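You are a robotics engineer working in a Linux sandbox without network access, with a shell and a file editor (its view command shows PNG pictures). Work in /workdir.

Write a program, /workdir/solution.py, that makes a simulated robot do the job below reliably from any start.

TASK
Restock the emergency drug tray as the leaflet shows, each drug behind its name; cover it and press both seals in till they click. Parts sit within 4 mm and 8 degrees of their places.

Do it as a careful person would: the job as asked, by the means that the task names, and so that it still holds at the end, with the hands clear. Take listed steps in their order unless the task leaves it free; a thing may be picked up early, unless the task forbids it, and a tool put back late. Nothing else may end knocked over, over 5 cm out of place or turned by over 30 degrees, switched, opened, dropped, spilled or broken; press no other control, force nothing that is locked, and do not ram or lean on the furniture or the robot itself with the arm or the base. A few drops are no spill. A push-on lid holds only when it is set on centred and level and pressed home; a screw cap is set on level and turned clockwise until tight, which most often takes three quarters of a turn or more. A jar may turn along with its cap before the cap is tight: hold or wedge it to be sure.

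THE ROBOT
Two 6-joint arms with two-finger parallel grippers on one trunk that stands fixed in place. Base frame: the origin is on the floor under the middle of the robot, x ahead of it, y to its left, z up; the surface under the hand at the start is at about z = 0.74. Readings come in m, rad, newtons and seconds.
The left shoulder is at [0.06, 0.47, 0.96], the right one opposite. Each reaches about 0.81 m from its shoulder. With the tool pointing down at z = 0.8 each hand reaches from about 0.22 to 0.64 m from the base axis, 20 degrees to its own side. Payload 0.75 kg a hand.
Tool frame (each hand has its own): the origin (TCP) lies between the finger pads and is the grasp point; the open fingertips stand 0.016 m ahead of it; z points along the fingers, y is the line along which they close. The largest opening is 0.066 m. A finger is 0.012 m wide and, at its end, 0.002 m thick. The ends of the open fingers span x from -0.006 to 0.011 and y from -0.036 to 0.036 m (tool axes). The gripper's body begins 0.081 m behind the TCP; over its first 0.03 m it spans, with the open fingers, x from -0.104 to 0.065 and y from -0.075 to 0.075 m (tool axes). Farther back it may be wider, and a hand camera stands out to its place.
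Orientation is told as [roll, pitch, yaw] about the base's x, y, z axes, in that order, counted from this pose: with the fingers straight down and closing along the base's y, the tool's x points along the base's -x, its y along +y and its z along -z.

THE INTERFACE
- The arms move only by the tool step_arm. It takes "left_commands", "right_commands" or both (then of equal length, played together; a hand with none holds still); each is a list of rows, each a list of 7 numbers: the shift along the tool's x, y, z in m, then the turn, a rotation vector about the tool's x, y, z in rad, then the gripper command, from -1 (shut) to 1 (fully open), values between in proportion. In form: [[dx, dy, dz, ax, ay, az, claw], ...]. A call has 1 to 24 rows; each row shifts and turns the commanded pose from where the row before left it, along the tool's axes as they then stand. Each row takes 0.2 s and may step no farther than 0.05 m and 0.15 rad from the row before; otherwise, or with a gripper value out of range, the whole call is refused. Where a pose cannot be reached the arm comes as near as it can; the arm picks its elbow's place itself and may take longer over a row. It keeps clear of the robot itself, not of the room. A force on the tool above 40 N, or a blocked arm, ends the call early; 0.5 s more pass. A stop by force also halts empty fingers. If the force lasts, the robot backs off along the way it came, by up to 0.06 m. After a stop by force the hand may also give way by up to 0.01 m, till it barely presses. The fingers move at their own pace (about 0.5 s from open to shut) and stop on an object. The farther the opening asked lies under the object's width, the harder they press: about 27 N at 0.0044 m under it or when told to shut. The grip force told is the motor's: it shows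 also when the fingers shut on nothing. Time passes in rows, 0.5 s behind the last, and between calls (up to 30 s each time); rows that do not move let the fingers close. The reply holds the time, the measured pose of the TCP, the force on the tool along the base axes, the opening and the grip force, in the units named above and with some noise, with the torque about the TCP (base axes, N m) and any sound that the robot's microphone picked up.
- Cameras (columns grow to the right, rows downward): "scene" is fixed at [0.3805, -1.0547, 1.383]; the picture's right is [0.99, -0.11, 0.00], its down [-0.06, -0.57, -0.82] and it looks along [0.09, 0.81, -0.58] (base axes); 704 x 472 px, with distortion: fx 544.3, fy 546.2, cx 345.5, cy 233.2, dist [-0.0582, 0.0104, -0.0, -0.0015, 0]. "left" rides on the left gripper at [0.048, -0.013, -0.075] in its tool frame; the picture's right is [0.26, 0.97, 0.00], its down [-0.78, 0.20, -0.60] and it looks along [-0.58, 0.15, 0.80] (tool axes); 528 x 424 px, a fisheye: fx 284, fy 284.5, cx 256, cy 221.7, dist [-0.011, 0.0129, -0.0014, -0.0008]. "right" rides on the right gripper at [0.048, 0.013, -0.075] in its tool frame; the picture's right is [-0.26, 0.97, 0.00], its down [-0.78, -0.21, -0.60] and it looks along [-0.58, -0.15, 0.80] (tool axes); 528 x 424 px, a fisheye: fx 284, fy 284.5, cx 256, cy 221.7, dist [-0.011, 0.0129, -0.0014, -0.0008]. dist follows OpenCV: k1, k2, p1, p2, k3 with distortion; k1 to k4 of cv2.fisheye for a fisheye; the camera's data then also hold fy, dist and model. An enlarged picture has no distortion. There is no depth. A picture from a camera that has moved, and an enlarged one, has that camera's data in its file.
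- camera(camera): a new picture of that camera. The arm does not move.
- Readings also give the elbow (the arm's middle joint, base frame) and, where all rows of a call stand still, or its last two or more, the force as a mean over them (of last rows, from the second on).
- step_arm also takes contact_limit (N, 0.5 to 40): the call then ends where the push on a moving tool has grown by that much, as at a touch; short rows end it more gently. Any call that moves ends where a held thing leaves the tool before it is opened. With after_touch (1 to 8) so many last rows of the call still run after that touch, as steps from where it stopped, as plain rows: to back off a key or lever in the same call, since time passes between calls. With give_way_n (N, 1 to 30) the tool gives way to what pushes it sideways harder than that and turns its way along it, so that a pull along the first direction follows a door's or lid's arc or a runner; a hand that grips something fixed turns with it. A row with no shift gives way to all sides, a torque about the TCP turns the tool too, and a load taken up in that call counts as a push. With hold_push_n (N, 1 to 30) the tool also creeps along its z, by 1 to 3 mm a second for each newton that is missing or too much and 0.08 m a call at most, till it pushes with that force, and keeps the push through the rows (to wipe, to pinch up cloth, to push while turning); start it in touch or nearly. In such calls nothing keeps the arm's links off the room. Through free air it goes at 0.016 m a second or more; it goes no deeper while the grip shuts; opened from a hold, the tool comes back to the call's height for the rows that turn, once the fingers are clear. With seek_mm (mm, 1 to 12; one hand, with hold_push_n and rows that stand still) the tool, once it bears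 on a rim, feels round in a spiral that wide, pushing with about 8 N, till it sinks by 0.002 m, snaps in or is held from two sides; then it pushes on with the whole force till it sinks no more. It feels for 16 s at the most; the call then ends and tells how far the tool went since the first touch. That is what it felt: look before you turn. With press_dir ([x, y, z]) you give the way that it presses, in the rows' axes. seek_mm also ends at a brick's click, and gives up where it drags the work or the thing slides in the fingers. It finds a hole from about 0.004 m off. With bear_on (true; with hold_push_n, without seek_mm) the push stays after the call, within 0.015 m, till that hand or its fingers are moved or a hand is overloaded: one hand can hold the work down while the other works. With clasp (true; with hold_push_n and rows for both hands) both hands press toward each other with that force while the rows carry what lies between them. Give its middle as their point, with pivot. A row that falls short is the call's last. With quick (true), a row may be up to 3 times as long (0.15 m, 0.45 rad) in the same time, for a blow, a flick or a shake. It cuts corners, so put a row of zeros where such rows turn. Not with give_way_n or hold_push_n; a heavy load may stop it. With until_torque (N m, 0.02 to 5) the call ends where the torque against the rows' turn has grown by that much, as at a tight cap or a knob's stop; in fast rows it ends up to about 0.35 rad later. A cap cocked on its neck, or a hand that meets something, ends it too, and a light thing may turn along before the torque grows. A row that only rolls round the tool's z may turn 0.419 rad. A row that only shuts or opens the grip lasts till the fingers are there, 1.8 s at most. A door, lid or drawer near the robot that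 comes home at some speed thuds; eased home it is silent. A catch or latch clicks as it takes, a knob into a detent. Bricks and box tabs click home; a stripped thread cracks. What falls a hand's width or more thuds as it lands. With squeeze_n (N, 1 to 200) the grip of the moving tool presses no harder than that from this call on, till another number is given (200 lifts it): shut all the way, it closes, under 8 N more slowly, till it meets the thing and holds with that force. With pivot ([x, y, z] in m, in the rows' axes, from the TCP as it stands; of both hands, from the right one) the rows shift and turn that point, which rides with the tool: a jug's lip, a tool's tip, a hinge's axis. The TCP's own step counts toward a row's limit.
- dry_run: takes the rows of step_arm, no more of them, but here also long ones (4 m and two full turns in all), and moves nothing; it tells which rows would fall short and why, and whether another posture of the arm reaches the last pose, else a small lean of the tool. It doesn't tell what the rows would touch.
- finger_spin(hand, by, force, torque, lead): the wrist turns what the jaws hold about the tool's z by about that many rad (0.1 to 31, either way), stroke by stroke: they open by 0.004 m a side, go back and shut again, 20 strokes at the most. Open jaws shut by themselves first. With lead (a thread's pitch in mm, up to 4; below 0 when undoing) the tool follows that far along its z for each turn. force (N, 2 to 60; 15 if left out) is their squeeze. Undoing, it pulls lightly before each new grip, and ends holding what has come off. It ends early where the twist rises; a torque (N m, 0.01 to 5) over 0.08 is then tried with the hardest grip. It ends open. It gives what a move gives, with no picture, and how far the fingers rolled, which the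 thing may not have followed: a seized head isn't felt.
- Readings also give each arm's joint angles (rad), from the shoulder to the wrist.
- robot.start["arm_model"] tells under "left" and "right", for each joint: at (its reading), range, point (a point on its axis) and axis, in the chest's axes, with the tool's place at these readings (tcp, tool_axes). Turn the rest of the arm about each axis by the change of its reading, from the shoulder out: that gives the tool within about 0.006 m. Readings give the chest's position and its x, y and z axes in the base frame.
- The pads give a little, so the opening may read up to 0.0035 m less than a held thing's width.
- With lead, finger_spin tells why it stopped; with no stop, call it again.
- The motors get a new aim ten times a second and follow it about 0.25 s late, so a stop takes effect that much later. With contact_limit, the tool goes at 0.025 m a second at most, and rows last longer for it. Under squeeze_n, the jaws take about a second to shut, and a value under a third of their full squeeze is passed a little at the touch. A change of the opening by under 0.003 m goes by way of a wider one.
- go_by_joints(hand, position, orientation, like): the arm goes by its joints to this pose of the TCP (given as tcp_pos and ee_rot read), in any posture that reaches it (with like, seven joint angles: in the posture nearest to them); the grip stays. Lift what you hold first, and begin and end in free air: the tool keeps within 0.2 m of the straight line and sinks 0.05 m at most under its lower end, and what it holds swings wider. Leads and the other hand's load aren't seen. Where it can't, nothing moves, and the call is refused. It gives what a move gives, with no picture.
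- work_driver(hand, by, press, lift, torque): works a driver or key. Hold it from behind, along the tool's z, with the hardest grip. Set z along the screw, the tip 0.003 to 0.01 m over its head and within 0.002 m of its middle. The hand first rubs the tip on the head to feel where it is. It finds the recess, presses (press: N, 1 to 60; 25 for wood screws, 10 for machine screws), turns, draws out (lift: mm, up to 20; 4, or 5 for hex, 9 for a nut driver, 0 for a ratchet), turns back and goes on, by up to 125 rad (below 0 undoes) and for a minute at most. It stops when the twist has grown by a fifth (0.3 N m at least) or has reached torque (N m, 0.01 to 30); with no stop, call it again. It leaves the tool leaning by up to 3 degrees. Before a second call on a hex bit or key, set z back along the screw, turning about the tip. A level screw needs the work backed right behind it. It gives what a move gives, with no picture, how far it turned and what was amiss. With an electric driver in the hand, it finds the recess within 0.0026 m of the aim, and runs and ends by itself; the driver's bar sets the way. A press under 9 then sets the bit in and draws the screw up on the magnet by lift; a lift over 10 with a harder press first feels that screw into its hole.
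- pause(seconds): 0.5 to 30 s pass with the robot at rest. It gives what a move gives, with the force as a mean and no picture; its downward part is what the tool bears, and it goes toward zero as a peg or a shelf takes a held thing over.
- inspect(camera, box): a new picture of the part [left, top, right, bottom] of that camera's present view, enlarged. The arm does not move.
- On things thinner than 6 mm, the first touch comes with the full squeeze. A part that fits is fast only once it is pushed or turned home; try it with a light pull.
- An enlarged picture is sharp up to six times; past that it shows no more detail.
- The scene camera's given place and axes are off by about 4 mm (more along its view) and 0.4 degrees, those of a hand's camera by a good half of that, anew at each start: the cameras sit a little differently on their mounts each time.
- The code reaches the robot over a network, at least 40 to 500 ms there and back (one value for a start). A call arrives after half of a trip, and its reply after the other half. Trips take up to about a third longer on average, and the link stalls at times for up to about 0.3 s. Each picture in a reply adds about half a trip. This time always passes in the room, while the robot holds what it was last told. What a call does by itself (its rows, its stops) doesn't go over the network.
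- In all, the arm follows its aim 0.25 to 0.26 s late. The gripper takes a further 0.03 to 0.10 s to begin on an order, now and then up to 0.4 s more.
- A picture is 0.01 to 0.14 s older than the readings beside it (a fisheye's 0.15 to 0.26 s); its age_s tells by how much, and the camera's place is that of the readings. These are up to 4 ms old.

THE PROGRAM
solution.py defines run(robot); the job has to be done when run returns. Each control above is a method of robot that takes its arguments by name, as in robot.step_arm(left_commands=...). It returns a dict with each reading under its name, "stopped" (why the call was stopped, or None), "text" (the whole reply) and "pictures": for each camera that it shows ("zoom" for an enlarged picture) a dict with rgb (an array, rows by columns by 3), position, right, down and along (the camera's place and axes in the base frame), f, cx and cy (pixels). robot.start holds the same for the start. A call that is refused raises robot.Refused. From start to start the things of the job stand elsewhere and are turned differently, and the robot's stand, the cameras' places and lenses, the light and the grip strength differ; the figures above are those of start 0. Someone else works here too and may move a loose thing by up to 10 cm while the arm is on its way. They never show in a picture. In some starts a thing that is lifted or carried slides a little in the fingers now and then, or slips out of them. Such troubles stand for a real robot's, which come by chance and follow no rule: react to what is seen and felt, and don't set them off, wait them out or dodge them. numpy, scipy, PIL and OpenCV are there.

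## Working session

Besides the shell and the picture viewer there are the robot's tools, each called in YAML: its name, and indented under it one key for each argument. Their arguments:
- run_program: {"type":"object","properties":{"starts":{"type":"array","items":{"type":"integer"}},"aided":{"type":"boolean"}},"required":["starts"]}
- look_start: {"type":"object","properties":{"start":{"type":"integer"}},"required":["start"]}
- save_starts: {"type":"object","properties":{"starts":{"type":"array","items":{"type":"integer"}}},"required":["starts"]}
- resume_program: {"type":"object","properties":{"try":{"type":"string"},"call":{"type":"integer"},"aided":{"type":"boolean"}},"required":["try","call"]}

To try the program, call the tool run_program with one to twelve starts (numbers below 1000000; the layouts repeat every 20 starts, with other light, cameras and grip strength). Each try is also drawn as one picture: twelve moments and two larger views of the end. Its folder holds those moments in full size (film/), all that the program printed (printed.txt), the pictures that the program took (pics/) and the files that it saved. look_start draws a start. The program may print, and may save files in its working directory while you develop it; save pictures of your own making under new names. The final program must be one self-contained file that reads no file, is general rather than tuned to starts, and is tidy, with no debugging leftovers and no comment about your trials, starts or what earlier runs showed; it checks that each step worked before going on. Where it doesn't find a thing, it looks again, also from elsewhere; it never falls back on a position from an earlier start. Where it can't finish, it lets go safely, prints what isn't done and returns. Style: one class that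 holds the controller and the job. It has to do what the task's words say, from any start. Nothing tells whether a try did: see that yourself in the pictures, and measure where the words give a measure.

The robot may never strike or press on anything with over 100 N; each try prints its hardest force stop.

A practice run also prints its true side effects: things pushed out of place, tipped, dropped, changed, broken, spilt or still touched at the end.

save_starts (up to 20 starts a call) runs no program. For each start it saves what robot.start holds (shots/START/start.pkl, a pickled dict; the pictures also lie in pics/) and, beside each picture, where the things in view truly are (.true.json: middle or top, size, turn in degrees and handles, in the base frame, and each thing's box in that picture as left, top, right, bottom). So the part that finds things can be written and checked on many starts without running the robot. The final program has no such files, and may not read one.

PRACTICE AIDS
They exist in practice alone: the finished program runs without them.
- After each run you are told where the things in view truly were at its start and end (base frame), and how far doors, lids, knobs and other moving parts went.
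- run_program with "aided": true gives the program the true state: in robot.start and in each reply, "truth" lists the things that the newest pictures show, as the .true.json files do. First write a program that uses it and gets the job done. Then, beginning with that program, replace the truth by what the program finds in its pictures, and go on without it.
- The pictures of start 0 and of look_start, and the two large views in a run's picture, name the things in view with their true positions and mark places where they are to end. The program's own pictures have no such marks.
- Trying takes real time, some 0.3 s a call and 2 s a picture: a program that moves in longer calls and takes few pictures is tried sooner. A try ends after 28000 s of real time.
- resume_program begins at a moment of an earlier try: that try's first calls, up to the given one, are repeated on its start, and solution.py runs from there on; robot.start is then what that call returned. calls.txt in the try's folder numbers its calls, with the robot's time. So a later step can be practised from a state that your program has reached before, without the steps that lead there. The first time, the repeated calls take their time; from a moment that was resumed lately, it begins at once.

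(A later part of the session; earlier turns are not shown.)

```bash
cd /workdir; wc -l src/*.py w/dev.py w/drop.py; cat w/dev.py w/drop.py
```

```text
  123 src/10_geom.py
  313 src/20_vision.py
  230 src/30_parts.py
  924 src/40_ctl.py
  123 w/dev.py
   23 w/drop.py
 1736 total


import pickle, time, functools, traceback, sys
DEV0 = sys._getframe().f_lineno
np.set_printoptions(linewidth=220, suppress=True, precision=2)
_fit = fit
FITS = []
def fit(view, outline_of, start, spread, reaches=(8, 4, 3), about=None, screens=()):
    f = _fit(view, outline_of, start, spread, reaches, about, screens); FITS.append(f); return f
def mm(p): return (np.asarray(p)*1e3).round(1)
def tw(a, b): e = untwist(inv(a) @ b); return f"{mm(e[:3])} {(e[3:]/DEG).round(1)}"
class Dev(Restocker):
    n = 0; calls = 0; truth = None; log = []; T0 = time.time()
    out = open('out.txt', 'w')
    def say(self, *a): print(f"[{self.calls:3d} t{self.state['t']:.0f} v{self.n}]", *a, flush=True, file=self.out)
    def view_of(self, hand, picture):
        v = super().view_of(hand, picture); self.n += 1; self.calls += picture is not hand.lens
        p = dict(picture); p['rgb'] = cv2.imencode('.png', np.asarray(p['rgb']))[1]
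        pickle.dump(dict(picture=p, pose=v.pose, gain=hand.gain, side=hand.side, tool=v.tool, angles=v.angles, state={k: x for k, x in self.state.items() if k not in ('pictures', 'truth')}, model=hand.model, mount=hand.mount, hold=hand.hold if hand.load else None, load=hand.load and hand.load.name,
                         opening=self.state[hand.side + '_opening'], truth=Dev.truth, tray=self.tray, cover=self.cover, stocked=dict(self.stocked), loose=[(q.name, q.pose) for q in self.loose]), open(f'v{self.n:03d}.pkl', 'wb'))
        return v
    def take(self, reply):
        r = super().take(reply); self.calls += reply is not self.robot.start
        self.log.append(dict({k: v for k, v in reply.items() if k not in ('pictures', 'truth')}, call=self.calls,
            **{s: dict(q=h.angles.copy(), cmd=h.command.copy(), tool=self.tool(h), lag=h.lag.copy(), lead=h.lead.copy()) for s, h in self.hands.items()}))
        self.log[-1]['snap'] = self.snap()
        extra = [l for l in reply.get('text', '').split('\n') if l and not l.startswith(('t:', 'left_', 'right_', 'chest', 'left joints allow', 'right joints allow'))]
        if reply.get('stopped') or extra: self.say('NOTE', reply.get('stopped'), extra)
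        return r
    def snap(self):
        def hand(h):
            o = {k: v for k, v in vars(h).items() if k not in ('chain', 'lens', 'load')}
            o['load'] = h.load and {k: v for k, v in vars(h.load).items() if k != 'outline_of'}
            return o
        return pickle.dumps(dict({k: v for k, v in vars(self).items() if k not in ('robot', 'state', 'hands', 'left', 'right', 'relay')}, hands={s: hand(h) for s, h in self.hands.items()}))
    def report(self, trouble):
        print('Trouble:', trouble)
        self.say('TROUBLE', trouble, '|', ' '.join(f.name for f in traceback.extract_tb(trouble.__traceback__) if f.lineno < DEV0)); self.scene(f'tr{self.calls}', [.47, -.15, .76], 150)
        pickle.dump(self.log, open('log.pkl', 'wb'))
    def sits(self, view, name, pose, screens):
        r = super().sits(view, name, pose, screens); f = FITS[-1]; self.sit.append((f'{name[:2]}{f.count}/{f.share:.2f}/{np.linalg.norm(carry(f.pose, SHAPES[name].height*UP)-carry(pose, SHAPES[name].height*UP))*1e3:.1f}' + '!' * (not r)) if f.count else '-'); return r
    def check_tray(self):
        self.sit = []; super().check_tray(); self.say('check', len(self.stocked), 'views', len(self.sit)//16); self.say('  sits', *self.sit)
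    def check_seal(self, hand, end):
        try: r = super().check_seal(hand, end)
        finally: self.say('seal', end, hand.side, FITS[-1].count, round(FITS[-1].share, 2), mm(carry(inv(self.tray), FITS[-1].pose[:3, 3])))
        return r
    def swing(self, hand, goal):
        q = hand.angles; super().swing(hand, goal); self.say('swing', hand.side, q, hand.angles)
    def cover_sits(self):
        r = super().cover_sits(); self.say('cover sits', r, mm(carry(inv(self.tray), FITS[-1].pose[:3, 3]))); return r
    def done(self):
        pickle.dump(self.log, open('log.pkl', 'wb')); self.say('real', round(time.time()-self.T0), 'cpu', round(time.process_time()))
    def solve_models(self, sights):
        r = super().solve_models(sights); self.say('sight', sights[-1].hand.side, FITS[-1].count, round(FITS[-1].share, 2), 'res', round(r, 1)); return r
    def calibrate(self):
        super().calibrate()
        for h in self.hands.values(): self.say(h.side, h.model[:6]/DEG, mm(h.model[6:9]), h.model[9:12]/DEG, mm(h.model[12:15]), h.model[15:]/DEG, 'seat', tw(np.eye(4), h.given_mount @ inv(h.mount)))
        self.say('tray', mm(self.tray[:3, 3]), round(yaw_of(self.tray)/DEG, 1))
    def survey(self):
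        super().survey(); self.say('survey', ' '.join(f"{p.name[:4]}{(p.pose[:3,3]*1e3).round().astype(int).tolist()}" for p in self.loose))
        for p in self.loose:
            if p.astray: self.say('ASTRAY', p.name, mm(middle_of(p)), 'lean', round(lean_of(p.pose)/DEG), 'head', round(np.arctan2(p.pose[1, 2], p.pose[0, 2])/DEG), 'worth', round(p.worth))
        if any(map(self.missing, SHAPES)): self.say('MISSING', list(filter(self.missing, SHAPES)))
    def is_still_there(self, hand, part):
        b = part.pose; r = super().is_still_there(hand, part)
        if part.astray: self.say('  ASTRAY look', r, FITS[-1].count, round(FITS[-1].share, 2), tw(b, part.pose))
        return r
    def set_down(self, hand, goals):
        a = hand.load.astray; super().set_down(hand, goals)
        if a: t = self.tool(hand); self.say('  ASTRAY set down', mm(self.loose[-1].pose[:3, 3]), 'lean', round(lean_of(self.loose[-1].pose)/DEG), 'tilt', round(np.sign(-t[2, 0])*np.arccos(-t[2, 2]), 2), 'head', round(heading_of(t), 2))
    def home_in(self, hand, goal, point, *a):
        c = len(self.log)
        try: super().home_in(hand, goal, point, *a)
        finally: self.say('  home', *[mm(carry(l[hand.side]['tool'], point) - carry(goal, point)) for l in self.log[c:]])
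    def glide(self, hand, goal, *a, **k):
        r = super().glide(hand, goal, *a, **k); p = carry(hand.hold, hand.load.foot*UP) if hand.load else PAD
        self.say('  glide', mm(carry(self.tool(hand), p) - carry(goal, p)), 'F', self.state[hand.side+'_contact_force']); return r
    def match_load(self, hand, view):
        h = hand.hold; n = len(FITS)
        try: super().match_load(hand, view)
        finally: f = max(FITS[n:], key=lambda f: f.count); self.say('  load', len(FITS)-n, f.count, round(f.share, 2), tw(h, hand.hold))
    def match_tray(self, view, start, spread, reaches):
        r = super().match_tray(view, start, spread, reaches); f = FITS[-1]
        if spread is not LOOSELY: self.say('  tray', f.count, round(f.share, 2), tw(start, f.pose))
        return r
    def seize(self, hand, load, pose, width):
        t = self.tool(hand); super().seize(hand, load, pose, width)
        self.say('seize' + ' ASTRAY' * load.astray, hand.side, load.name, mm(pose[:3, 3]), 'tilt', round(np.sign(-t[2, 0])*np.arccos(-t[2, 2]), 2), 'head', round(heading_of(t), 2), 'gap', mm(self.gap(hand)), 'moved', mm((self.tool(hand)-t)[:3, 3]))
    def insert(self, hand, goal, *a):
        r = super().insert(hand, goal, *a); self.say('inserted', hand.load.name, 'head', round(heading_of(self.tool(hand)), 2)); return r
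    def bear_down(self, hand, force):
        t = self.tool(hand); r = super().bear_down(hand, force); self.say('  bear', force, 'moved', mm((self.tool(hand)-t)[:3, 3]), 'at', mm(carry(inv(self.tray) @ self.tool(hand), [.006, 0, TIP])), 'F', self.state[hand.side+'_contact_force']); return r
    def match_cover(self, view, starts, spread):
        r = super().match_cover(view, starts, spread); f = FITS[-1]; self.say('  cover', f.count, round(f.share, 2), mm(f.pose[:3, 3]), (Rotation.from_matrix(f.pose[:3,:3]).as_euler('xyz')/DEG).round(1)); return r
    def scene(self, name, X, half):
        v = make_view(self.robot.start['pictures']['scene'], 1, self.given_pose(self.robot.start['pictures']['scene'])); p = project(v, np.array(X))
        r = self.robot.inspect(camera='scene', box=[int(x) for x in (*(p-half), *(p+half))])['pictures']['zoom']; self.calls += 1; pickle.dump(r, open(name+'.pkl', 'wb'))
def begin(robot):
    real = robot
    class Spy:
        start = real.start
        def __getattr__(s, k):
            f = getattr(real, k)
            if k not in ('camera', 'inspect'): return f
            def g(**a):
                r = f(**a); Dev.truth = r.get('truth'); return r
            return g
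    robot = Spy()
    if 'BLOB' not in globals():
        st = dict(robot.start); st.pop('truth', None); pickle.dump(st, open('start.pkl', 'wb'))
        return Dev(robot)
    import base64, zlib
    S = pickle.loads(zlib.decompress(base64.b64decode(BLOB))); now = robot.start
    class Rb:
        start = S['start']
        def __getattr__(s, k): return getattr(robot, k)
    pickle.dump(S['start'], open('start.pkl', 'wb'))
    d = Dev(Rb()); snap = pickle.loads(S['snap'])
    for s, h in snap.pop('hands').items():
        vars(d.hands[s]).update(h)
        if h['load']: d.hands[s].load = Record(**h['load'], outline_of=cover_outline if h['load']['name'] == 'cover' else outline_for(h['load']['name'], True))
    vars(d).update(snap); d.calls -= 1; d.take(dict(now)); return d
class Stop(Exception): pass
def run(robot):
    rng = np.random.default_rng(int(abs(robot.start['right_tcp_pos'][0]*1e4 + robot.start['left_tcp_pos'][1]*1e7)))
    victim, height, off, ang = rng.choice([1, 1, 1, 2, 2, 3, 4, 5]), rng.uniform(.02, .06), rng.uniform(.005, .012), rng.uniform(0, 2*np.pi)
    lean = rng.uniform(0, .35)
    count = [0]
    def pick(self, hand, part, goals):
        Restocker.pick(self, hand, part, goals); count[0] += 1
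        if count[0] == victim:
            self.say('DROP', part.name, hand.side, mm(height), mm(off), round(ang/DEG), round(lean, 2))
            self.go(hand, raised(self.tool(hand), height), stride=20*MM)
            t = self.tool(hand); d = np.array([np.cos(ang), np.sin(ang), 0])
            self.succeeds(self.go, hand, frame(twist([0, 0, 0, *(np.cross(UP, d)*lean*(part.name != 'glucose' or .4))])[:3, :3] @ t[:3, :3], t[:3, 3] + off*d))
            o = hand.opening; hand.opening = hand.load.held + 8*MM; self.play(hand, self.still(hand, 2)); self.grip(hand, 0)
    def stock(self, pocket):
        if count[0] >= victim and POCKETS.index(pocket) >= 4 and not any(p.astray for p in self.loose): self.check_tray(); raise Stop
        Restocker.stock(self, pocket)
    Dev.pick, Dev.stock = pick, stock
    d = begin(robot)
    try: d.run()
    except Stop: print('stopped with', len(d.stocked), 'stocked')
    except Exception: traceback.print_exc(file=d.out)
    finally: d.done()
```

```bash
cd /workdir; sed -i "s/' ASTRAY' \* load.astray/' ASTRAY' * bool(load.astray)/" w/dev.py; cat src/10_geom.py src/20_vision.py
```

```text
from itertools import product
from operator import itemgetter
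from types import SimpleNamespace as Record

import cv2
import numpy as np
from scipy.optimize import least_squares
from scipy.spatial.transform import Rotation

MM = 1e-3
DEG = np.pi / 180
UP = np.array([0.0, 0.0, 1.0])
DOWNWARD = np.diag([-1.0, 1.0, -1.0])
by_cost = itemgetter(0)


# ---------------------------------------------------------------- frames

def frame(rotation=None, at=(0, 0, 0)):
    pose = np.eye(4)
    pose[:3, 3] = at
    if rotation is not None:
        pose[:3, :3] = rotation
    return pose


def shift(x=0.0, y=0.0, z=0.0):
    return frame(at=(x, y, z))


def inv(pose):
    return frame(pose[:3, :3].T, -pose[:3, :3].T @ pose[:3, 3])


def carry(pose, points):
    return np.asarray(points) @ pose[:3, :3].T + pose[:3, 3]


def twist(x):
    return frame(cv2.Rodrigues(np.asarray(x[3:], float))[0], x[:3])


def untwist(pose):
    return np.r_[pose[:3, 3], Rotation.from_matrix(pose[:3, :3]).as_rotvec()]


def yawed(angle, at=(0, 0, 0)):
    return twist([*at, 0, 0, angle])


def yaw_of(pose):
    return np.arctan2(pose[1, 0], pose[0, 0])


def lean_of(pose):
    return np.arccos(np.clip(pose[2, 2], -1, 1))


def wrap(angle, period=2 * np.pi):
    return (angle + period / 2) % period - period / 2


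def unit(vectors):
    return vectors / (np.linalg.norm(vectors, axis=-1, keepdims=True) + 1e-12)


def aimed(heading, tilt, at=(0, 0, 0)):
    """Tool pose whose fingers close level and point down, leaning toward the heading."""
    return yawed(heading, at) @ twist([0, 0, 0, 0, -tilt, 0]) @ frame(DOWNWARD)


# ---------------------------------------------------------------- arm model

JOINTS = [0, 1, 3, 4, 5, 6]
WRIST = np.array([0, 0, -200]) * MM
UPPER_ARM, FOREARM, CRANK = 305.8 * MM, 300 * MM, 11.2 * DEG


def make_chain(model, chest):
    axes = unit(np.array(model["axis"], float)[JOINTS])
    tool = Rotation.from_matrix(np.array(model["tool_axes"]).T).as_matrix()
    return Record(at=np.array(model["at"])[JOINTS], limits=np.array(model["range"])[JOINTS],
                  points=np.array(model["point"])[JOINTS] + chest, axes=axes,
                  tool=frame(tool, np.array(model["tcp"]) + chest))


def forward(chain, angles, jacobian=False):
    pose, axes, points = np.eye(4), [], []
    for axis, point, angle in zip(chain.axes, chain.points, angles - chain.at):
        axes.append(pose[:3, :3] @ axis)
        points.append(carry(pose, point))
        turn = cv2.Rodrigues(axis * angle)[0]
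        pose = pose @ frame(turn, point - turn @ point)
    pose = pose @ chain.tool
    if jacobian:
        return pose, np.vstack([np.cross(axes, pose[:3, 3] - np.array(points)).T, np.array(axes).T])
    return pose


def posture(chain, tool):
    """The joint angles, with the elbow up and the wrist bent down, that bring the tool to this pose."""
    arm = carry(tool, WRIST) - chain.points[1]
    reach, bearing = np.linalg.norm(arm), np.arctan2(arm[1], arm[0])
    slope = np.arccos(arm[2] / reach)
    upper, fore = (np.arccos(np.clip((a * a + reach * reach - b * b) / (2 * a * reach), -1, 1))
                   for a, b in ((UPPER_ARM, FOREARM), (FOREARM, UPPER_ARM)))
    wrist = (yawed(bearing) @ twist([0, 0, 0, 0, slope + fore, 0]))[:3, :3].T @ tool[:3, :3]
    sign = np.sign(chain.axes[0][2])
    return np.array([sign * bearing, slope - upper - CRANK, upper + fore + CRANK, sign * np.arctan2(wrist[1, 2], wrist[0, 2]),
                     np.arccos(np.clip(wrist[2, 2], -1, 1)), sign * np.arctan2(wrist[2, 1], -wrist[2, 0])])


def inverse(chain, goal, angles):
    """Joint angles near the given ones that reach the goal, and how far they miss it."""
    angles = np.array(angles, float)
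    for _ in range(60):
        pose, jacobian = forward(chain, angles, True)
        error = np.r_[goal[:3, 3] - pose[:3, 3], cv2.Rodrigues(goal[:3, :3] @ pose[:3, :3].T)[0].ravel()]
        if np.abs(error).max() < 2e-5:
            break
        step = np.linalg.solve(jacobian.T @ jacobian + 1e-6 * np.eye(6), jacobian.T @ error)
        angles = np.clip(angles + step * min(1, 0.3 / np.abs(step).max()), *chain.limits.T)
    return angles, np.abs(error).max()


# ---------------------------------------------------------------- pictures

# Middle hue (degrees), half width of the hue band and least saturation of each colour.
HUES = dict(adrenaline=(2, 14, 0.25), amiodarone=(31, 15, 0.18), glucose=(56, 14, 0.16),
            atropine=(135, 18, 0.18), calcium=(184, 14, 0.20), lidocaine=(217, 14, 0.43),
            naloxone=(269, 17, 0.20), magnesium=(322, 32, 0.07), seal=(112, 21, 0.25))
PRINT_HUES = dict(HUES, lidocaine=(216, 14, 0.28))
DARK, LIGHT, BLACK, GREY = (-1, 0, 0), (-2, 0, 0), (-3, 0, 0), (-4, 0, 0)


def white_balance(rgb):
    """Channel gains that turn the picture's many grey surfaces neutral."""
    pixels = np.asarray(rgb, np.float32).reshape(-1, 3)[::7]
    pixels = pixels[(pixels.min(1) > 70) & (pixels.max(1) < 248)]
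    gain = np.ones(3, np.float32)
    for limit in (0.35, 0.15, 0.08):
        seen = pixels * gain
        grey = seen[np.ptp(seen, axis=1) < limit * seen.max(1)]
        if len(grey) > 200:
            tint = np.median(grey / grey.mean(1, keepdims=True), axis=0)
            gain = gain / tint
    return gain


def make_view(picture, gain, pose):
    rgb = np.asarray(picture["rgb"])
    image = cv2.GaussianBlur(rgb.astype(np.float32), (0, 0), 0.7) * gain
    return Record(rgb=rgb, image=image, pose=pose, model=picture.get("model"), dist=picture.get("dist"),
                  focal=np.array([picture["f"], picture.get("fy", picture["f"])]),
                  centre=np.array([picture["cx"], picture["cy"]]), size=np.array(rgb.shape[1::-1]))


def fisheye_gain(angle, k):
    return 1 + k[0] * angle ** 2 + k[1] * angle ** 4 + k[2] * angle ** 6 + k[3] * angle ** 8


def project(view, points):
    seen = carry(inv(view.pose), points)
    if view.model == "fisheye":
        radius = np.linalg.norm(seen[..., :2], axis=-1, keepdims=True) + 1e-12
        angle = np.minimum(np.arctan2(radius, seen[..., 2:]), 1.5)
        flat = seen[..., :2] / radius * angle * fisheye_gain(angle, view.dist)
    else:
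        flat = seen[..., :2] / np.maximum(seen[..., 2:], MM)
        if view.model == "radial":
            square = np.minimum((flat ** 2).sum(-1, keepdims=True), 2)
            flat = flat * (1 + view.dist[0] * square + view.dist[1] * square ** 2)
    return flat * view.focal + view.centre


def sight_line(view, pixel):
    flat = (np.asarray(pixel) - view.centre) / view.focal
    if view.model == "fisheye":
        radius = np.linalg.norm(flat) + 1e-12
        flat = flat / radius * np.tan(min(radius / fisheye_gain(radius, view.dist), 1.5))
    return view.pose[:3, :3] @ unit(np.r_[flat, 1])


def in_picture(view, pixels, margin=4):
    return ((pixels > margin) & (pixels < view.size - 1 - margin)).all(-1)


def sample(image, pixels):
    grid = np.asarray(pixels, np.float32)
    values = cv2.remap(image, grid.reshape(len(grid), -1, 2), None, cv2.INTER_LINEAR)
    return values.reshape(grid.shape[:-1] + image.shape[2:])


def to_hsv(colours):
    flat = np.ascontiguousarray(colours, np.float32).reshape(1, -1, 3)
    return cv2.cvtColor(flat, cv2.COLOR_RGB2HSV).reshape(colours.shape)


def ramp(value, low, high):
    return np.clip((value - low) / (high - low), 0, 1)


def likeness(hsv, tone):
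    """How much each colour looks like the tone, from 0 to 1."""
    hue, width, saturation = tone
    off = np.abs(wrap(hsv[..., 0] - hue, 360))
    return (ramp(off, 1.3 * width + 1e-3, 0.7 * width) * ramp(hsv[..., 1] - saturation, -0.04, 0.04)
            * ramp(hsv[..., 2], 35, 55))


def top_view(view, middle, height, span, step):
    """The picture laid onto a level plane: its colours and the place of each of them."""
    ticks = np.arange(-span, span + step / 2, step)
    places = np.stack([*np.meshgrid(middle[0] + ticks, middle[1] + ticks), np.full((len(ticks),) * 2, height)], -1)
    pixels = project(view, places)
    return sample(view.image, pixels) * in_picture(view, pixels, 1)[..., None], places


# ---------------------------------------------------------------- outlines
# An outline is an array with a row for each edge point: place, direction along the edge,
# direction out of the shape, and the tone that the shape has.

def edge(points, along, outward, tone):
    rows = np.empty((len(points), 12))
    rows[:, :3], rows[:, 3:6], rows[:, 6:9], rows[:, 9:] = points, along, outward, tone
    return rows


def arc(middle, radius, tone, first=0.0, last=2 * np.pi, step=2 * MM):
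    count = max(10, int((last - first) * radius / step))
    angles = first + (last - first) * (np.arange(count) + 0.5) / count
    outward = np.c_[np.cos(angles), np.sin(angles), np.zeros(count)]
    return edge(np.asarray(middle) + radius * outward, outward[:, [1, 0, 2]] * [-1, 1, 0], outward, tone)


def line(start, end, outward, tone, step=2 * MM):
    start, end = np.asarray(start, float), np.asarray(end, float)
    count = max(3, int(np.linalg.norm(end - start) / step))
    return edge(start + (end - start) * ((np.arange(count) + 0.5) / count)[:, None], unit(end - start), outward, tone)


def rectangle(middle, length, width, tone, step=2 * MM, corner=0.5 * MM):
    half, sides = np.array([length / 2, width / 2, 0]), []
    for outward in np.array([[1, 0, 0], [0, 1, 0], [-1, 0, 0], [0, -1, 0]]):
        along = np.cross(UP, outward) * (half - corner)
        sides.append(line(middle + outward * half - along, middle + outward * half + along, outward, tone, step))
    return np.vstack(sides)


def placed(pose, outline):
    turn = pose[:3, :3].T
    return np.hstack([carry(pose, outline[:, :3]), outline[:, 3:6] @ turn, outline[:, 6:9] @ turn, outline[:, 9:]])


def facing(eye, radius):
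    """The bearing of an eye from an upright cylinder, and half the angle of the side that it sees."""
    return np.arctan2(eye[1], eye[0]), np.arccos(min(radius / max(np.hypot(eye[0], eye[1]), 1e-6), 1))


def flanks(eye, radius, low, high, tone):
    """The two straight sides of an upright cylinder's silhouette."""
    (toward, half), pieces = facing(eye, radius), [np.zeros((0, 12))]
    for angle in (toward - half, toward + half) if half > 0.4 else ():
        outward = np.array([np.cos(angle), np.sin(angle), 0])
        pieces.append(line(*(radius * outward + np.outer([low, high], UP)), outward, tone, 1.5 * MM))
    return np.vstack(pieces)


def cylinder(eye, radius, low, high, tone, bevels=(0, 0)):
    """The silhouette of an upright cylinder, whose lower and upper rims may be bevelled."""
    toward, half = facing(eye, radius)
    pieces = []
    for height, way, bevel in ((low, -1, bevels[0]), (high, 1, bevels[1])):
        shows_end = way * (eye[2] - height) > 0
        if shows_end or half > 0.2:
            first, last = (half, 2 * np.pi - half) if shows_end else (-half, half)
            rim = arc([0, 0, height], radius, tone, toward + first, toward + last, 1.5 * MM)
            shows_bevel = ((rim[:, 6:9] + way * UP) * (eye - rim[:, :3])).sum(1, keepdims=True) > 0
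            rim[:, :3] -= bevel * np.where(shows_bevel == shows_end, way * UP, rim[:, 6:9])
            rim[:, 8] = way
            pieces.append(rim)
    return np.vstack([*pieces, flanks(eye, radius, low + bevels[0], high - bevels[1], tone)])


def band(eye, radius, low, high, tone):
    """The two edges of a stripe round an upright cylinder, as far as they show clearly."""
    toward, half = facing(eye, radius)
    if np.hypot(eye[0], eye[1]) - radius < 0.35 * abs(eye[2] - low):
        return np.zeros((0, 12))
    pieces = [arc([0, 0, height], radius, tone, toward - 0.75 * half, toward + 0.75 * half, MM) for height in (low, high)]
    pieces[0][:, 6:9], pieces[1][:, 6:9] = -UP, UP
    return np.vstack(pieces)


def block(eye, low, high, tone):
    """The silhouette of a box between two corners."""
    corners, pieces = np.array([low, high], float), []
    for axis in range(3):
        a, b = (axis + 1) % 3, (axis + 2) % 3
        for i, j in ((0, 0), (0, 1), (1, 0), (1, 1)):
            ends = corners + np.outer([1, -1], np.eye(3)[axis]) * MM
            ends[:, a], ends[:, b] = corners[i, a], corners[j, b]
            first, second = np.eye(3)[a] * (2 * i - 1), np.eye(3)[b] * (2 * j - 1)
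            if ((eye - ends[0]) @ first > 0) != ((eye - ends[0]) @ second > 0):
                pieces.append(line(*ends, unit(first + second), tone))
    return np.vstack(pieces)


def find_edges(view, outline, reach):
    """For each outline point, the matching edge within reach pixels across it."""
    pixels = project(view, outline[:, :3])
    along = unit(project(view, outline[:, :3] + 0.1 * MM * outline[:, 3:6]) - pixels)
    normal = along[:, ::-1] * [1, -1]
    normal *= np.sign(((project(view, outline[:, :3] + 0.1 * MM * outline[:, 6:9]) - pixels) * normal).sum(1))[:, None]
    offsets = np.arange(-reach - 3.0, reach + 4.0)
    across = pixels[:, None] + offsets[:, None] * normal[:, None]
    profile = sum(sample(view.image, across + k * along[:, None]) for k in (-1, 0, 1)) / 3
    inner, outer = (profile[:, :-6] + profile[:, 1:-5]) / 2, (profile[:, 6:] + profile[:, 5:-1]) / 2
    a, b = to_hsv(inner), to_hsv(outer)
    tone = outline[:, 9:].T[:, :, None]
    ratio = (inner.sum(2) + 10) / (outer.sum(2) + 10)
    match = np.select(
        [tone[0] == DARK[0], tone[0] == LIGHT[0], tone[0] == BLACK[0], tone[0] == GREY[0]],
        [ramp(ratio, 0.92, 0.75), ramp(ratio, 1.04, 1.2) * ramp(a[..., 1], 0.3, 0.15),
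         ramp(ratio, 0.8, 0.55) * ramp(a[..., 2], 95, 70) * ramp(b[..., 2], 65, 85), ramp(a[..., 1], 0.3, 0.15)],
        ramp(likeness(a, tone) - likeness(b, tone), 0.1, 0.6))
    slope = np.linalg.norm(profile[:, 2:] - profile[:, :-2], axis=2)[:, 1:-1]
    before, here, after = slope[:, :-2], slope[:, 1:-1], slope[:, 2:]
    score = (here >= before) * (here > after) * match * ramp(here, 4, 25) * (1 - 0.6 * (offsets[3:-3] / reach) ** 2)
    rows, best = np.arange(len(pixels)), score.argmax(1)
    before, here, after = before[rows, best], here[rows, best], after[rows, best]
    offset = offsets[3 + best] + np.clip(0.5 * (before - after) / np.minimum(before - 2 * here + after, -1e-6), -1, 1)
    middle = reach + 3
    near = profile[:, middle - 3:middle + 4]
    in_glare, behind_finger = near.min(axis=(1, 2)) > 228, (near.max(axis=(1, 2)) < 62) & (outline[:, 9] != BLACK[0])
    visible = in_picture(view, pixels) & ~in_glare & ~behind_finger
    return pixels + offset[:, None] * normal, normal, visible & (score[rows, best] > 0.15), visible


def fit(view, outline_of, start, spread, reaches=(8, 4, 3), about=None, screens=()):
    """Move a shape from its start pose until its outline lies on the edges in the picture.

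    outline_of gives the outline for an eye in the shape's frame. spread tells how far each of the six
    freedoms may be off (mm and degrees), along and around the axes of the frame about, which is the start
    pose if left out. screens are solids that may hide a part of the outline.
    """
    about = start if about is None else about
    spread, moved, eye = np.asarray(spread) * np.repeat([MM, DEG], 3), np.zeros(6), view.pose[:3, 3]

    def pose_of(x):
        return about @ twist(x * spread) @ inv(about) @ start

    nothing = Record(pose=start, count=0, share=0.0, strain=0.0)
    for reach in reaches:
        pose = pose_of(moved)
        outline = outline_of(carry(inv(pose), eye))
        if len(outline) < 8:
            return nothing
        target, normal, good, visible = find_edges(view, placed(pose, outline), reach)
        if screens:
            visible &= ~is_hidden(carry(pose, outline[:, :3]), eye, screens)
        good &= visible
        if good.sum() < 8:
            return nothing

        def misses(x):
            return ((project(view, carry(pose_of(x), outline[good, :3])) - target[good]) * normal[good]).sum(1)

        miss = misses(moved)
        jacobian = np.array([(misses(moved + 1e-3 * step) - miss) / 1e-3 for step in np.eye(6)]).T
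        for width in np.geomspace(0.7 * reach, max(0.7, 0.2 * reach), 5):
            weight = min(1, 60 / len(miss)) / 0.4 ** 2 / (1 + (miss / width) ** 2) ** 2
            information = jacobian.T @ (weight[:, None] * jacobian) + np.eye(6)
            moved = moved - np.linalg.solve(information, jacobian.T @ (weight * miss) + moved)
            miss = misses(moved)
    count = int((np.abs(miss) < 1.2).sum())
    return Record(pose=pose_of(moved), count=count, share=count / visible.sum(), strain=np.abs(moved).max())


def find_pattern(view, patches, height, middle, span, count=3):
    """Likely level poses of a flat pattern of coloured patches (tone, x, y, length, width)."""
    step = 4 * MM
    colours, places = top_view(view, middle, height, span, step)
    hsv = to_hsv(colours)
    maps = {tone: cv2.GaussianBlur(likeness(hsv, tone).astype(np.float32), (0, 0), 1.2) for tone, *_ in patches}
    size, found = len(places), []
    for angle in np.arange(0, 360, 4) * DEG:
        turn, total = yawed(angle)[:2, :2], np.zeros((size, size), np.float32)
        for tone, x, y, length, _ in patches:
            part = np.zeros_like(total)
            spots = np.linspace(-0.4, 0.4, 5) * length
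            for spot in spots:
                dx, dy = turn @ [x + spot, y] / step
                part += cv2.warpAffine(maps[tone], np.array([[1, 0, -dx], [0, 1, -dy]]), (size, size))
            total += np.sqrt(part / len(spots))
        row, column = np.unravel_index(total.argmax(), total.shape)
        found.append((total[row, column], angle, places[row, column]))
    poses = []
    for _, angle, place in sorted(found, key=lambda entry: -entry[0]):
        if len(poses) < count and all(abs(wrap(angle - yaw_of(pose))) > 7 * DEG for pose in poses):
            poses.append(yawed(angle, place))
    return poses


# ---------------------------------------------------------------- the tray
# Its frame lies in the middle of the foam's top, x along the names and y toward the back row.

TABLE = 0.740
FOAM = TABLE + 34 * MM
NAMES = dict(glucose=(-66, 26, 116), calcium=(34, 34, 48), magnesium=(98, 34, 48),
             naloxone=(-84, -26, 76), amiodarone=(0, -26, 76), lidocaine=(84, -26, 76),
             adrenaline=(-63, -78, 118), atropine=(63, -78, 118))
NAME_PATCHES = [(PRINT_HUES[name], x * MM, y * MM, length * MM, 12 * MM) for name, (x, y, length) in NAMES.items()]
NAME_OUTLINE = np.vstack([rectangle(np.array([x, y, 0.2 * MM]), length, width, tone, 3 * MM)
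                          for tone, x, y, length, width in NAME_PATCHES])
POCKETS = [("glucose", -98, 57), ("glucose", -34, 57), ("calcium", 34, 57), ("magnesium", 98, 57),
           ("naloxone", -105, -4), ("naloxone", -63, -4), ("amiodarone", -21, -4), ("amiodarone", 21, -4),
           ("lidocaine", 63, -4), ("lidocaine", 105, -4),
           ("adrenaline", -105, -56), ("adrenaline", -63, -56), ("adrenaline", -21, -56),
           ("atropine", 21, -56), ("atropine", 63, -56), ("atropine", 105, -56)]
POCKET_DEPTH = 20 * MM
LUG = 152 * MM


def pocket_outline(name, x, y):
    middle = np.array([x, y, 0]) * MM
    if name in ("calcium", "magnesium"):
        return rectangle(middle, 40 * MM, 28 * MM, DARK, 3 * MM)
    return arc(middle, (21.9 if name == "glucose" else 12.8) * MM, DARK, step=3 * MM)


def lug_outline(eye, end):
    """The far side of the hole in one of the tray's lugs, which shows through the cover's lug too."""
    middle = np.array([end * LUG, 0, 0])
    toward = facing(eye - middle, 0)[0]
    return arc(middle, 3.6 * MM, DARK, toward + 2, toward + 2 * np.pi - 2, MM)
```

```bash
cd /workdir; cat src/30_parts.py
```

```text
# ---------------------------------------------------------------- the cover
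# Its frame lies in the middle of its top, x along the handle.

RED, PALE_RED, BOARD_BLUE = HUES["adrenaline"], (2, 20, 0.2), (208, 22, 0.2)
BOARD = TABLE + 6 * MM
COVER_HEIGHT = 83 * MM
COVER_LUG = -55 * MM
COVER_SEAT = shift(z=59 * MM)
SEAL_SEAT = COVER_SEAT[2, 3] + COVER_LUG
COVER_FLATS = np.vstack(
    [rectangle(np.array([0, y, 0]) * MM, 120 * MM, 24 * MM, LIGHT, 3 * MM) for y in (-60, 60)]
    + [line([end * 165.5 * MM, -14 * MM, COVER_LUG], [end * 165.5 * MM, 14 * MM, COVER_LUG], [end, 0, 0], PALE_RED)
       for end in (-1, 1)]
    + [line([end * 140 * MM, side * 16 * MM, COVER_LUG], [end * 164 * MM, side * 16 * MM, COVER_LUG], [0, side, 0], PALE_RED)
       for end in (-1, 1) for side in (-1, 1)])


def cover_outline(eye):
    return np.vstack([COVER_FLATS, block(eye, np.array([-40, -7, 0]) * MM, np.array([40, 7, 26]) * MM, RED)])


def spot_cover(view, middle):
    """Poses at which the picture may show the cover, going by red patches of its handle's size."""
    step, top = 2 * MM, BOARD + COVER_HEIGHT
    colours, places = top_view(view, middle, top + 20 * MM, 0.22, step)
    mask = (likeness(to_hsv(colours), RED) > 0.5).astype(np.uint8)
    for contour in cv2.findContours(mask, cv2.RETR_EXTERNAL, cv2.CHAIN_APPROX_SIMPLE)[0]:
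        centre, (length, width), angle = cv2.minAreaRect(contour)
        if 60 * MM < max(length, width) * step < 110 * MM and 8 * MM < min(length, width) * step < 45 * MM:
            yield yawed((angle + 90 * (width > length)) * DEG, [*(places[0, 0, :2] + np.array(centre) * step), top])


# ---------------------------------------------------------------- the parts
# A drug's frame lies in the middle of its foot, z up and y away from its name. A seal's lies under its head.

def make_shape(length, width, height, grip, is_round=True, stripe=None, foot=0.0, stand=BOARD):
    return Record(length=length * MM, width=width * MM, height=height * MM, grip=grip * MM, is_round=is_round,
                  stripe=stripe and np.array(stripe) * MM, foot=foot * MM, stand=stand)


VIAL = make_shape(24, 24, 52, 32, stripe=(24.4, 33.3, 7))
CARTON = make_shape(37.6, 25.4, 66, 46, is_round=False, stripe=(38.5, 66))
SHAPES = dict(adrenaline=VIAL, amiodarone=VIAL, atropine=VIAL, lidocaine=VIAL, naloxone=VIAL,
              calcium=CARTON, magnesium=CARTON, glucose=make_shape(42, 42, 73.3, 42, stripe=(35.5, 48.5, 10)),
              seal=make_shape(15.7, 15.7, 22, 14, foot=-20, stand=BOARD + 24 * MM))
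CAP_RADIUS, CAP_HEIGHT = 10.77 * MM, 2.35 * MM
PIN_RADIUS = 2.85 * MM
ANY_GREEN = (105, 42, 0.25)


def outline_for(name, bare=False, astray=False):
    """A function that gives the part's outline for an eye in its frame.

    A bare part shows its foot too, and one that is astray may be seen from any side.
    """
    shape, tone = SHAPES[name], HUES[name]
    half = np.array([shape.length, shape.width, 0]) / 2

    def seal(eye):
        head = cylinder(eye, half[0], 0, shape.height, ANY_GREEN, (0, 2 * MM))
        if not bare:
            return head
        pin = cylinder(eye, PIN_RADIUS, shape.foot, 0, ANY_GREEN, (1.3 * MM, 0))
        toward = facing(eye, 0)[0]
        before_pin = (head[:, 2] < 0.1 * MM) & (np.abs(head[:, :2] @ [-np.sin(toward), np.cos(toward)]) < PIN_RADIUS + 0.5 * MM)
        at_head = pin[:, :3] + (eye - pin[:, :3]) * (pin[:, 2:3] / np.minimum(pin[:, 2:3] - eye[2], -MM))
        return np.vstack([head[~before_pin], pin[np.hypot(at_head[:, 0], at_head[:, 1]) > half[0] + 0.7 * MM]])

    def vial(eye):
        low, high, hem = shape.stripe
        cap = cylinder(eye, CAP_RADIUS, shape.height - CAP_HEIGHT, shape.height, tone)
        pieces = [cap, band(eye, half[0], low, high, PRINT_HUES[name])]
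        if astray:
            pieces[0] = cap[~is_hidden(cap[:, :3], eye, [solid(np.eye(4), shape.length, shape.width, 0, high + 4 * MM, True)])]
            rim = band(eye, half[0], hem, low, LIGHT)
            pieces += [flanks(eye, half[0], low, high, PRINT_HUES[name]), flanks(eye, half[0], hem, low, GREY), rim[rim[:, 8] < 0]]
        return np.vstack(pieces)

    def carton(eye):
        if not bare:
            outline = block(eye, -half + shape.stripe[0] * UP, half + shape.height * UP, tone)
            return outline[(outline[:, 2] > shape.stripe[0] + 0.1 * MM) | (np.abs(outline[:, 4]) < 0.5)]
        outline, (x, y, z) = block(eye, -half, half + shape.height * UP, tone), (half[0], half[1] * np.sign(eye[1]), shape.stripe[0])
        if abs(eye[1]) < half[1] + 0.1 * np.linalg.norm(eye):
            return outline
        field = [line([MM - x, y, z], [x - MM, y, z], -UP, tone), line([MM - x, y, 0], [x - MM, y, 0], -UP, LIGHT, 1.5 * MM)]
        field += [line([side * x, y, MM], [side * x, y, z - 2 * MM], [side, 0, 0], GREY, 1.5 * MM) for side in (-1, 1)]
        return np.vstack([outline[(np.abs(outline[:, 1] - y) > 0.1 * MM) | (outline[:, 2] > z)], *field])

    return seal if name == "seal" else vial if shape.is_round else carton


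def standing_poses(name):
    shape = SHAPES[name]
    headings = [-90] if shape.is_round else range(-180, 0, 12)
    return [yawed(heading * DEG, (shape.stand - 2 * MM) * UP) for heading in headings]


def lying_poses(name):
    """A vial lies level or propped up by its foot; a carton lies on a broad or a narrow side."""
    shape = SHAPES[name]
    ways = [(shape.length, 0, 0), (shape.length + 24 * MM, 20, 0) if shape.is_round else (shape.width, 0, 90)]
    return [yawed(heading * DEG, (BOARD - 2 * MM + size / 2) * UP) @ twist([0, 0, 0, 0, (90 + pitch) * DEG, 0]) @ yawed(spin * DEG)
            for heading in range(0, 360, 12) for size, pitch, spin in ways]


def middle_of(part):
    return carry(part.pose, SHAPES[part.name].height / 2 * UP)


def is_lying(part):
    return lean_of(part.pose) > 0.5


def breadth(shape, hold):
    """The size of a held part between the fingers."""
    return shape.length if abs(hold[1, 0]) > 0.5 else shape.width


def spot(view, name, stances, outline_of, may_be=None):
    """Poses at which the picture may show this part, given the ways in which it may rest and a test of its place."""
    like = likeness(to_hsv(view.image), HUES[name]).astype(np.float32)
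    _, _, stats, middles = cv2.connectedComponentsWithStats((like > 0.5).astype(np.uint8))
    ticks = np.arange(-18, 19, 2) * MM
    steps = np.array([[x, y, 0] for x in ticks for y in ticks])
    marks = [carry(stance, (SHAPES[name].height - 6 * MM) * UP) for stance in stances]
    eye, found = view.pose[:3, 3], []
    for area, middle in zip(stats[1:, cv2.CC_STAT_AREA], middles[1:]):
        way, best = sight_line(view, middle), (0.3, None)
        distance = (marks[0][2] - eye[2]) / min(way[2], -0.3)
        place = eye + distance * way
        if way[2] > -0.3 or not 40 < area * (distance / view.focal[0] / MM) ** 2 < 4000 or (may_be and not may_be(place)):
            continue
        shifts = project(view, place + steps[:, None]) - project(view, place)
        for stance, mark in zip(stances, marks):
            pose = frame(at=eye + (mark[2] - eye[2]) / way[2] * way - mark) @ stance
            outline = placed(pose, outline_of(carry(inv(pose), eye)))
            outline = outline[outline[:, 9] >= 0][::2]
            if len(outline) >= 10:
                inside, outside = (sample(like, shifts + project(view, outline[:, :3] + gap * outline[:, 6:9]))
                                   for gap in (-1.5 * MM, 1.5 * MM))
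                scores = (inside * (1 - outside)).mean(1)
                if scores.max() > best[0]:
                    best = scores.max(), frame(at=steps[scores.argmax()]) @ pose
        if best[1] is not None:
            found.append(best)
    return [pose for _, pose in sorted(found, key=lambda entry: -entry[0])]


# ---------------------------------------------------------------- the gripper

TIP = 16.2 * MM
PAD = np.array([3.5, 0, 13]) * MM
GRIPPER_CORNERS = np.array([[0, 0, TIP / MM], [64, 0, -63], [-104, 0, -81]]) * MM


def finger_edges(opening, side, back):
    """A finger's far inner and near outer edges, this far behind its tip."""
    return (np.array([-1.12 * MM - 0.347 * back, side * (opening / 2 + 0.1 * MM + 0.093 * back), TIP - back]),
            np.array([8.68 * MM + 0.207 * back, side * (opening / 2 + 2.28 * MM + 0.41 * back), TIP - back]))


def finger_outline(opening):
    pieces = []
    for side in (-1, 1):
        far, near = zip(*(finger_edges(opening, side, back * MM) for back in (0, 2, 40, 60)))
        pieces += [line(far[1], far[3], [-1, -side, 0], BLACK, 3 * MM), line(near[1], near[2], [1, side, 0], BLACK),
                   line(far[0] + [MM, 0, 0], far[0] + [9 * MM, 0, 0], [0, -side, 1], BLACK, MM)]
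    return np.vstack(pieces)


def gripper_points(opening):
    """Points on the outside of the fingers, the camera and the gripper's body."""
    points = []
    for side in (-1, 1):
        for back in np.arange(0, 75, 5) * MM:
            far, near = finger_edges(opening, side, back)
            near[0] += 7 * MM * (back > 57 * MM)
            points += [[x, y, near[2]] for x in np.linspace(far[0], near[0], 4) for y in (far[1], near[1])]
    camera = [[x, y, -75 + 0.77 * (x - 48)] for x in (32, 48, 64) for y in range(-36, 37, 12)]
    body = [[x, y, -81] for x in np.linspace(-104, 65, 10) for y in np.linspace(-75, 75, 9)]
    return np.vstack([points, np.array(camera + body) * MM])


# ---------------------------------------------------------------- solids

def solid(pose, length, width, low, high, is_round=False):
    radius = length / 2 * is_round
    return Record(back=inv(pose), half=np.array([length, width]) / 2 - radius, radius=radius, low=low, high=high)


def part_solids(part):
    shape = SHAPES[part.name]
    return [solid(part.pose, shape.length, shape.width, min(shape.foot, 0), shape.height, shape.is_round)]


def tray_solids(pose):
    return [solid(pose, 260 * MM, 180 * MM, -34 * MM, 0), solid(pose, 332 * MM, 32 * MM, -34 * MM, 0),
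            solid(pose, 276 * MM, 196 * MM, -34 * MM, -24 * MM)]


def cover_solids(pose):
    return [solid(pose, 268 * MM, 188 * MM, -COVER_HEIGHT, 0), solid(pose, 80 * MM, 14 * MM, 0, 26 * MM),
            solid(pose, 332 * MM, 32 * MM, -COVER_HEIGHT, COVER_LUG)]


def cover_screens(pose):
    """The parts of the cover that cannot be seen through."""
    labels = [solid(pose @ shift(y=side * 60 * MM), 120 * MM, 24 * MM, -2 * MM, 2 * MM) for side in (-1, 1)]
    return labels + [solid(pose, 80 * MM, 14 * MM, 0, 26 * MM)]


def is_hidden(points, eye, solids):
    rays = points[..., None, :] + unit(eye - points)[..., None, :] * np.arange(4, 200, 4)[:, None] * MM
    return gaps(rays, solids).min(-1) < 0.5 * MM


def gaps(points, solids):
    """The distance from each point to the nearest of the solids; below zero inside."""
    least = np.full(points.shape[:-1], np.inf)
    for body in solids:
        local = carry(body.back, points)
        x, y = np.abs(local[..., 0]) - body.half[0], np.abs(local[..., 1]) - body.half[1]
        beside = np.hypot(np.maximum(x, 0), np.maximum(y, 0)) + np.minimum(np.maximum(x, y), 0) - body.radius
        beyond = np.maximum(local[..., 2] - body.high, body.low - local[..., 2])
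        outside = np.hypot(np.maximum(beside, 0), np.maximum(beyond, 0))
        least = np.minimum(least, outside + np.minimum(np.maximum(beside, beyond), 0))
    return least
```

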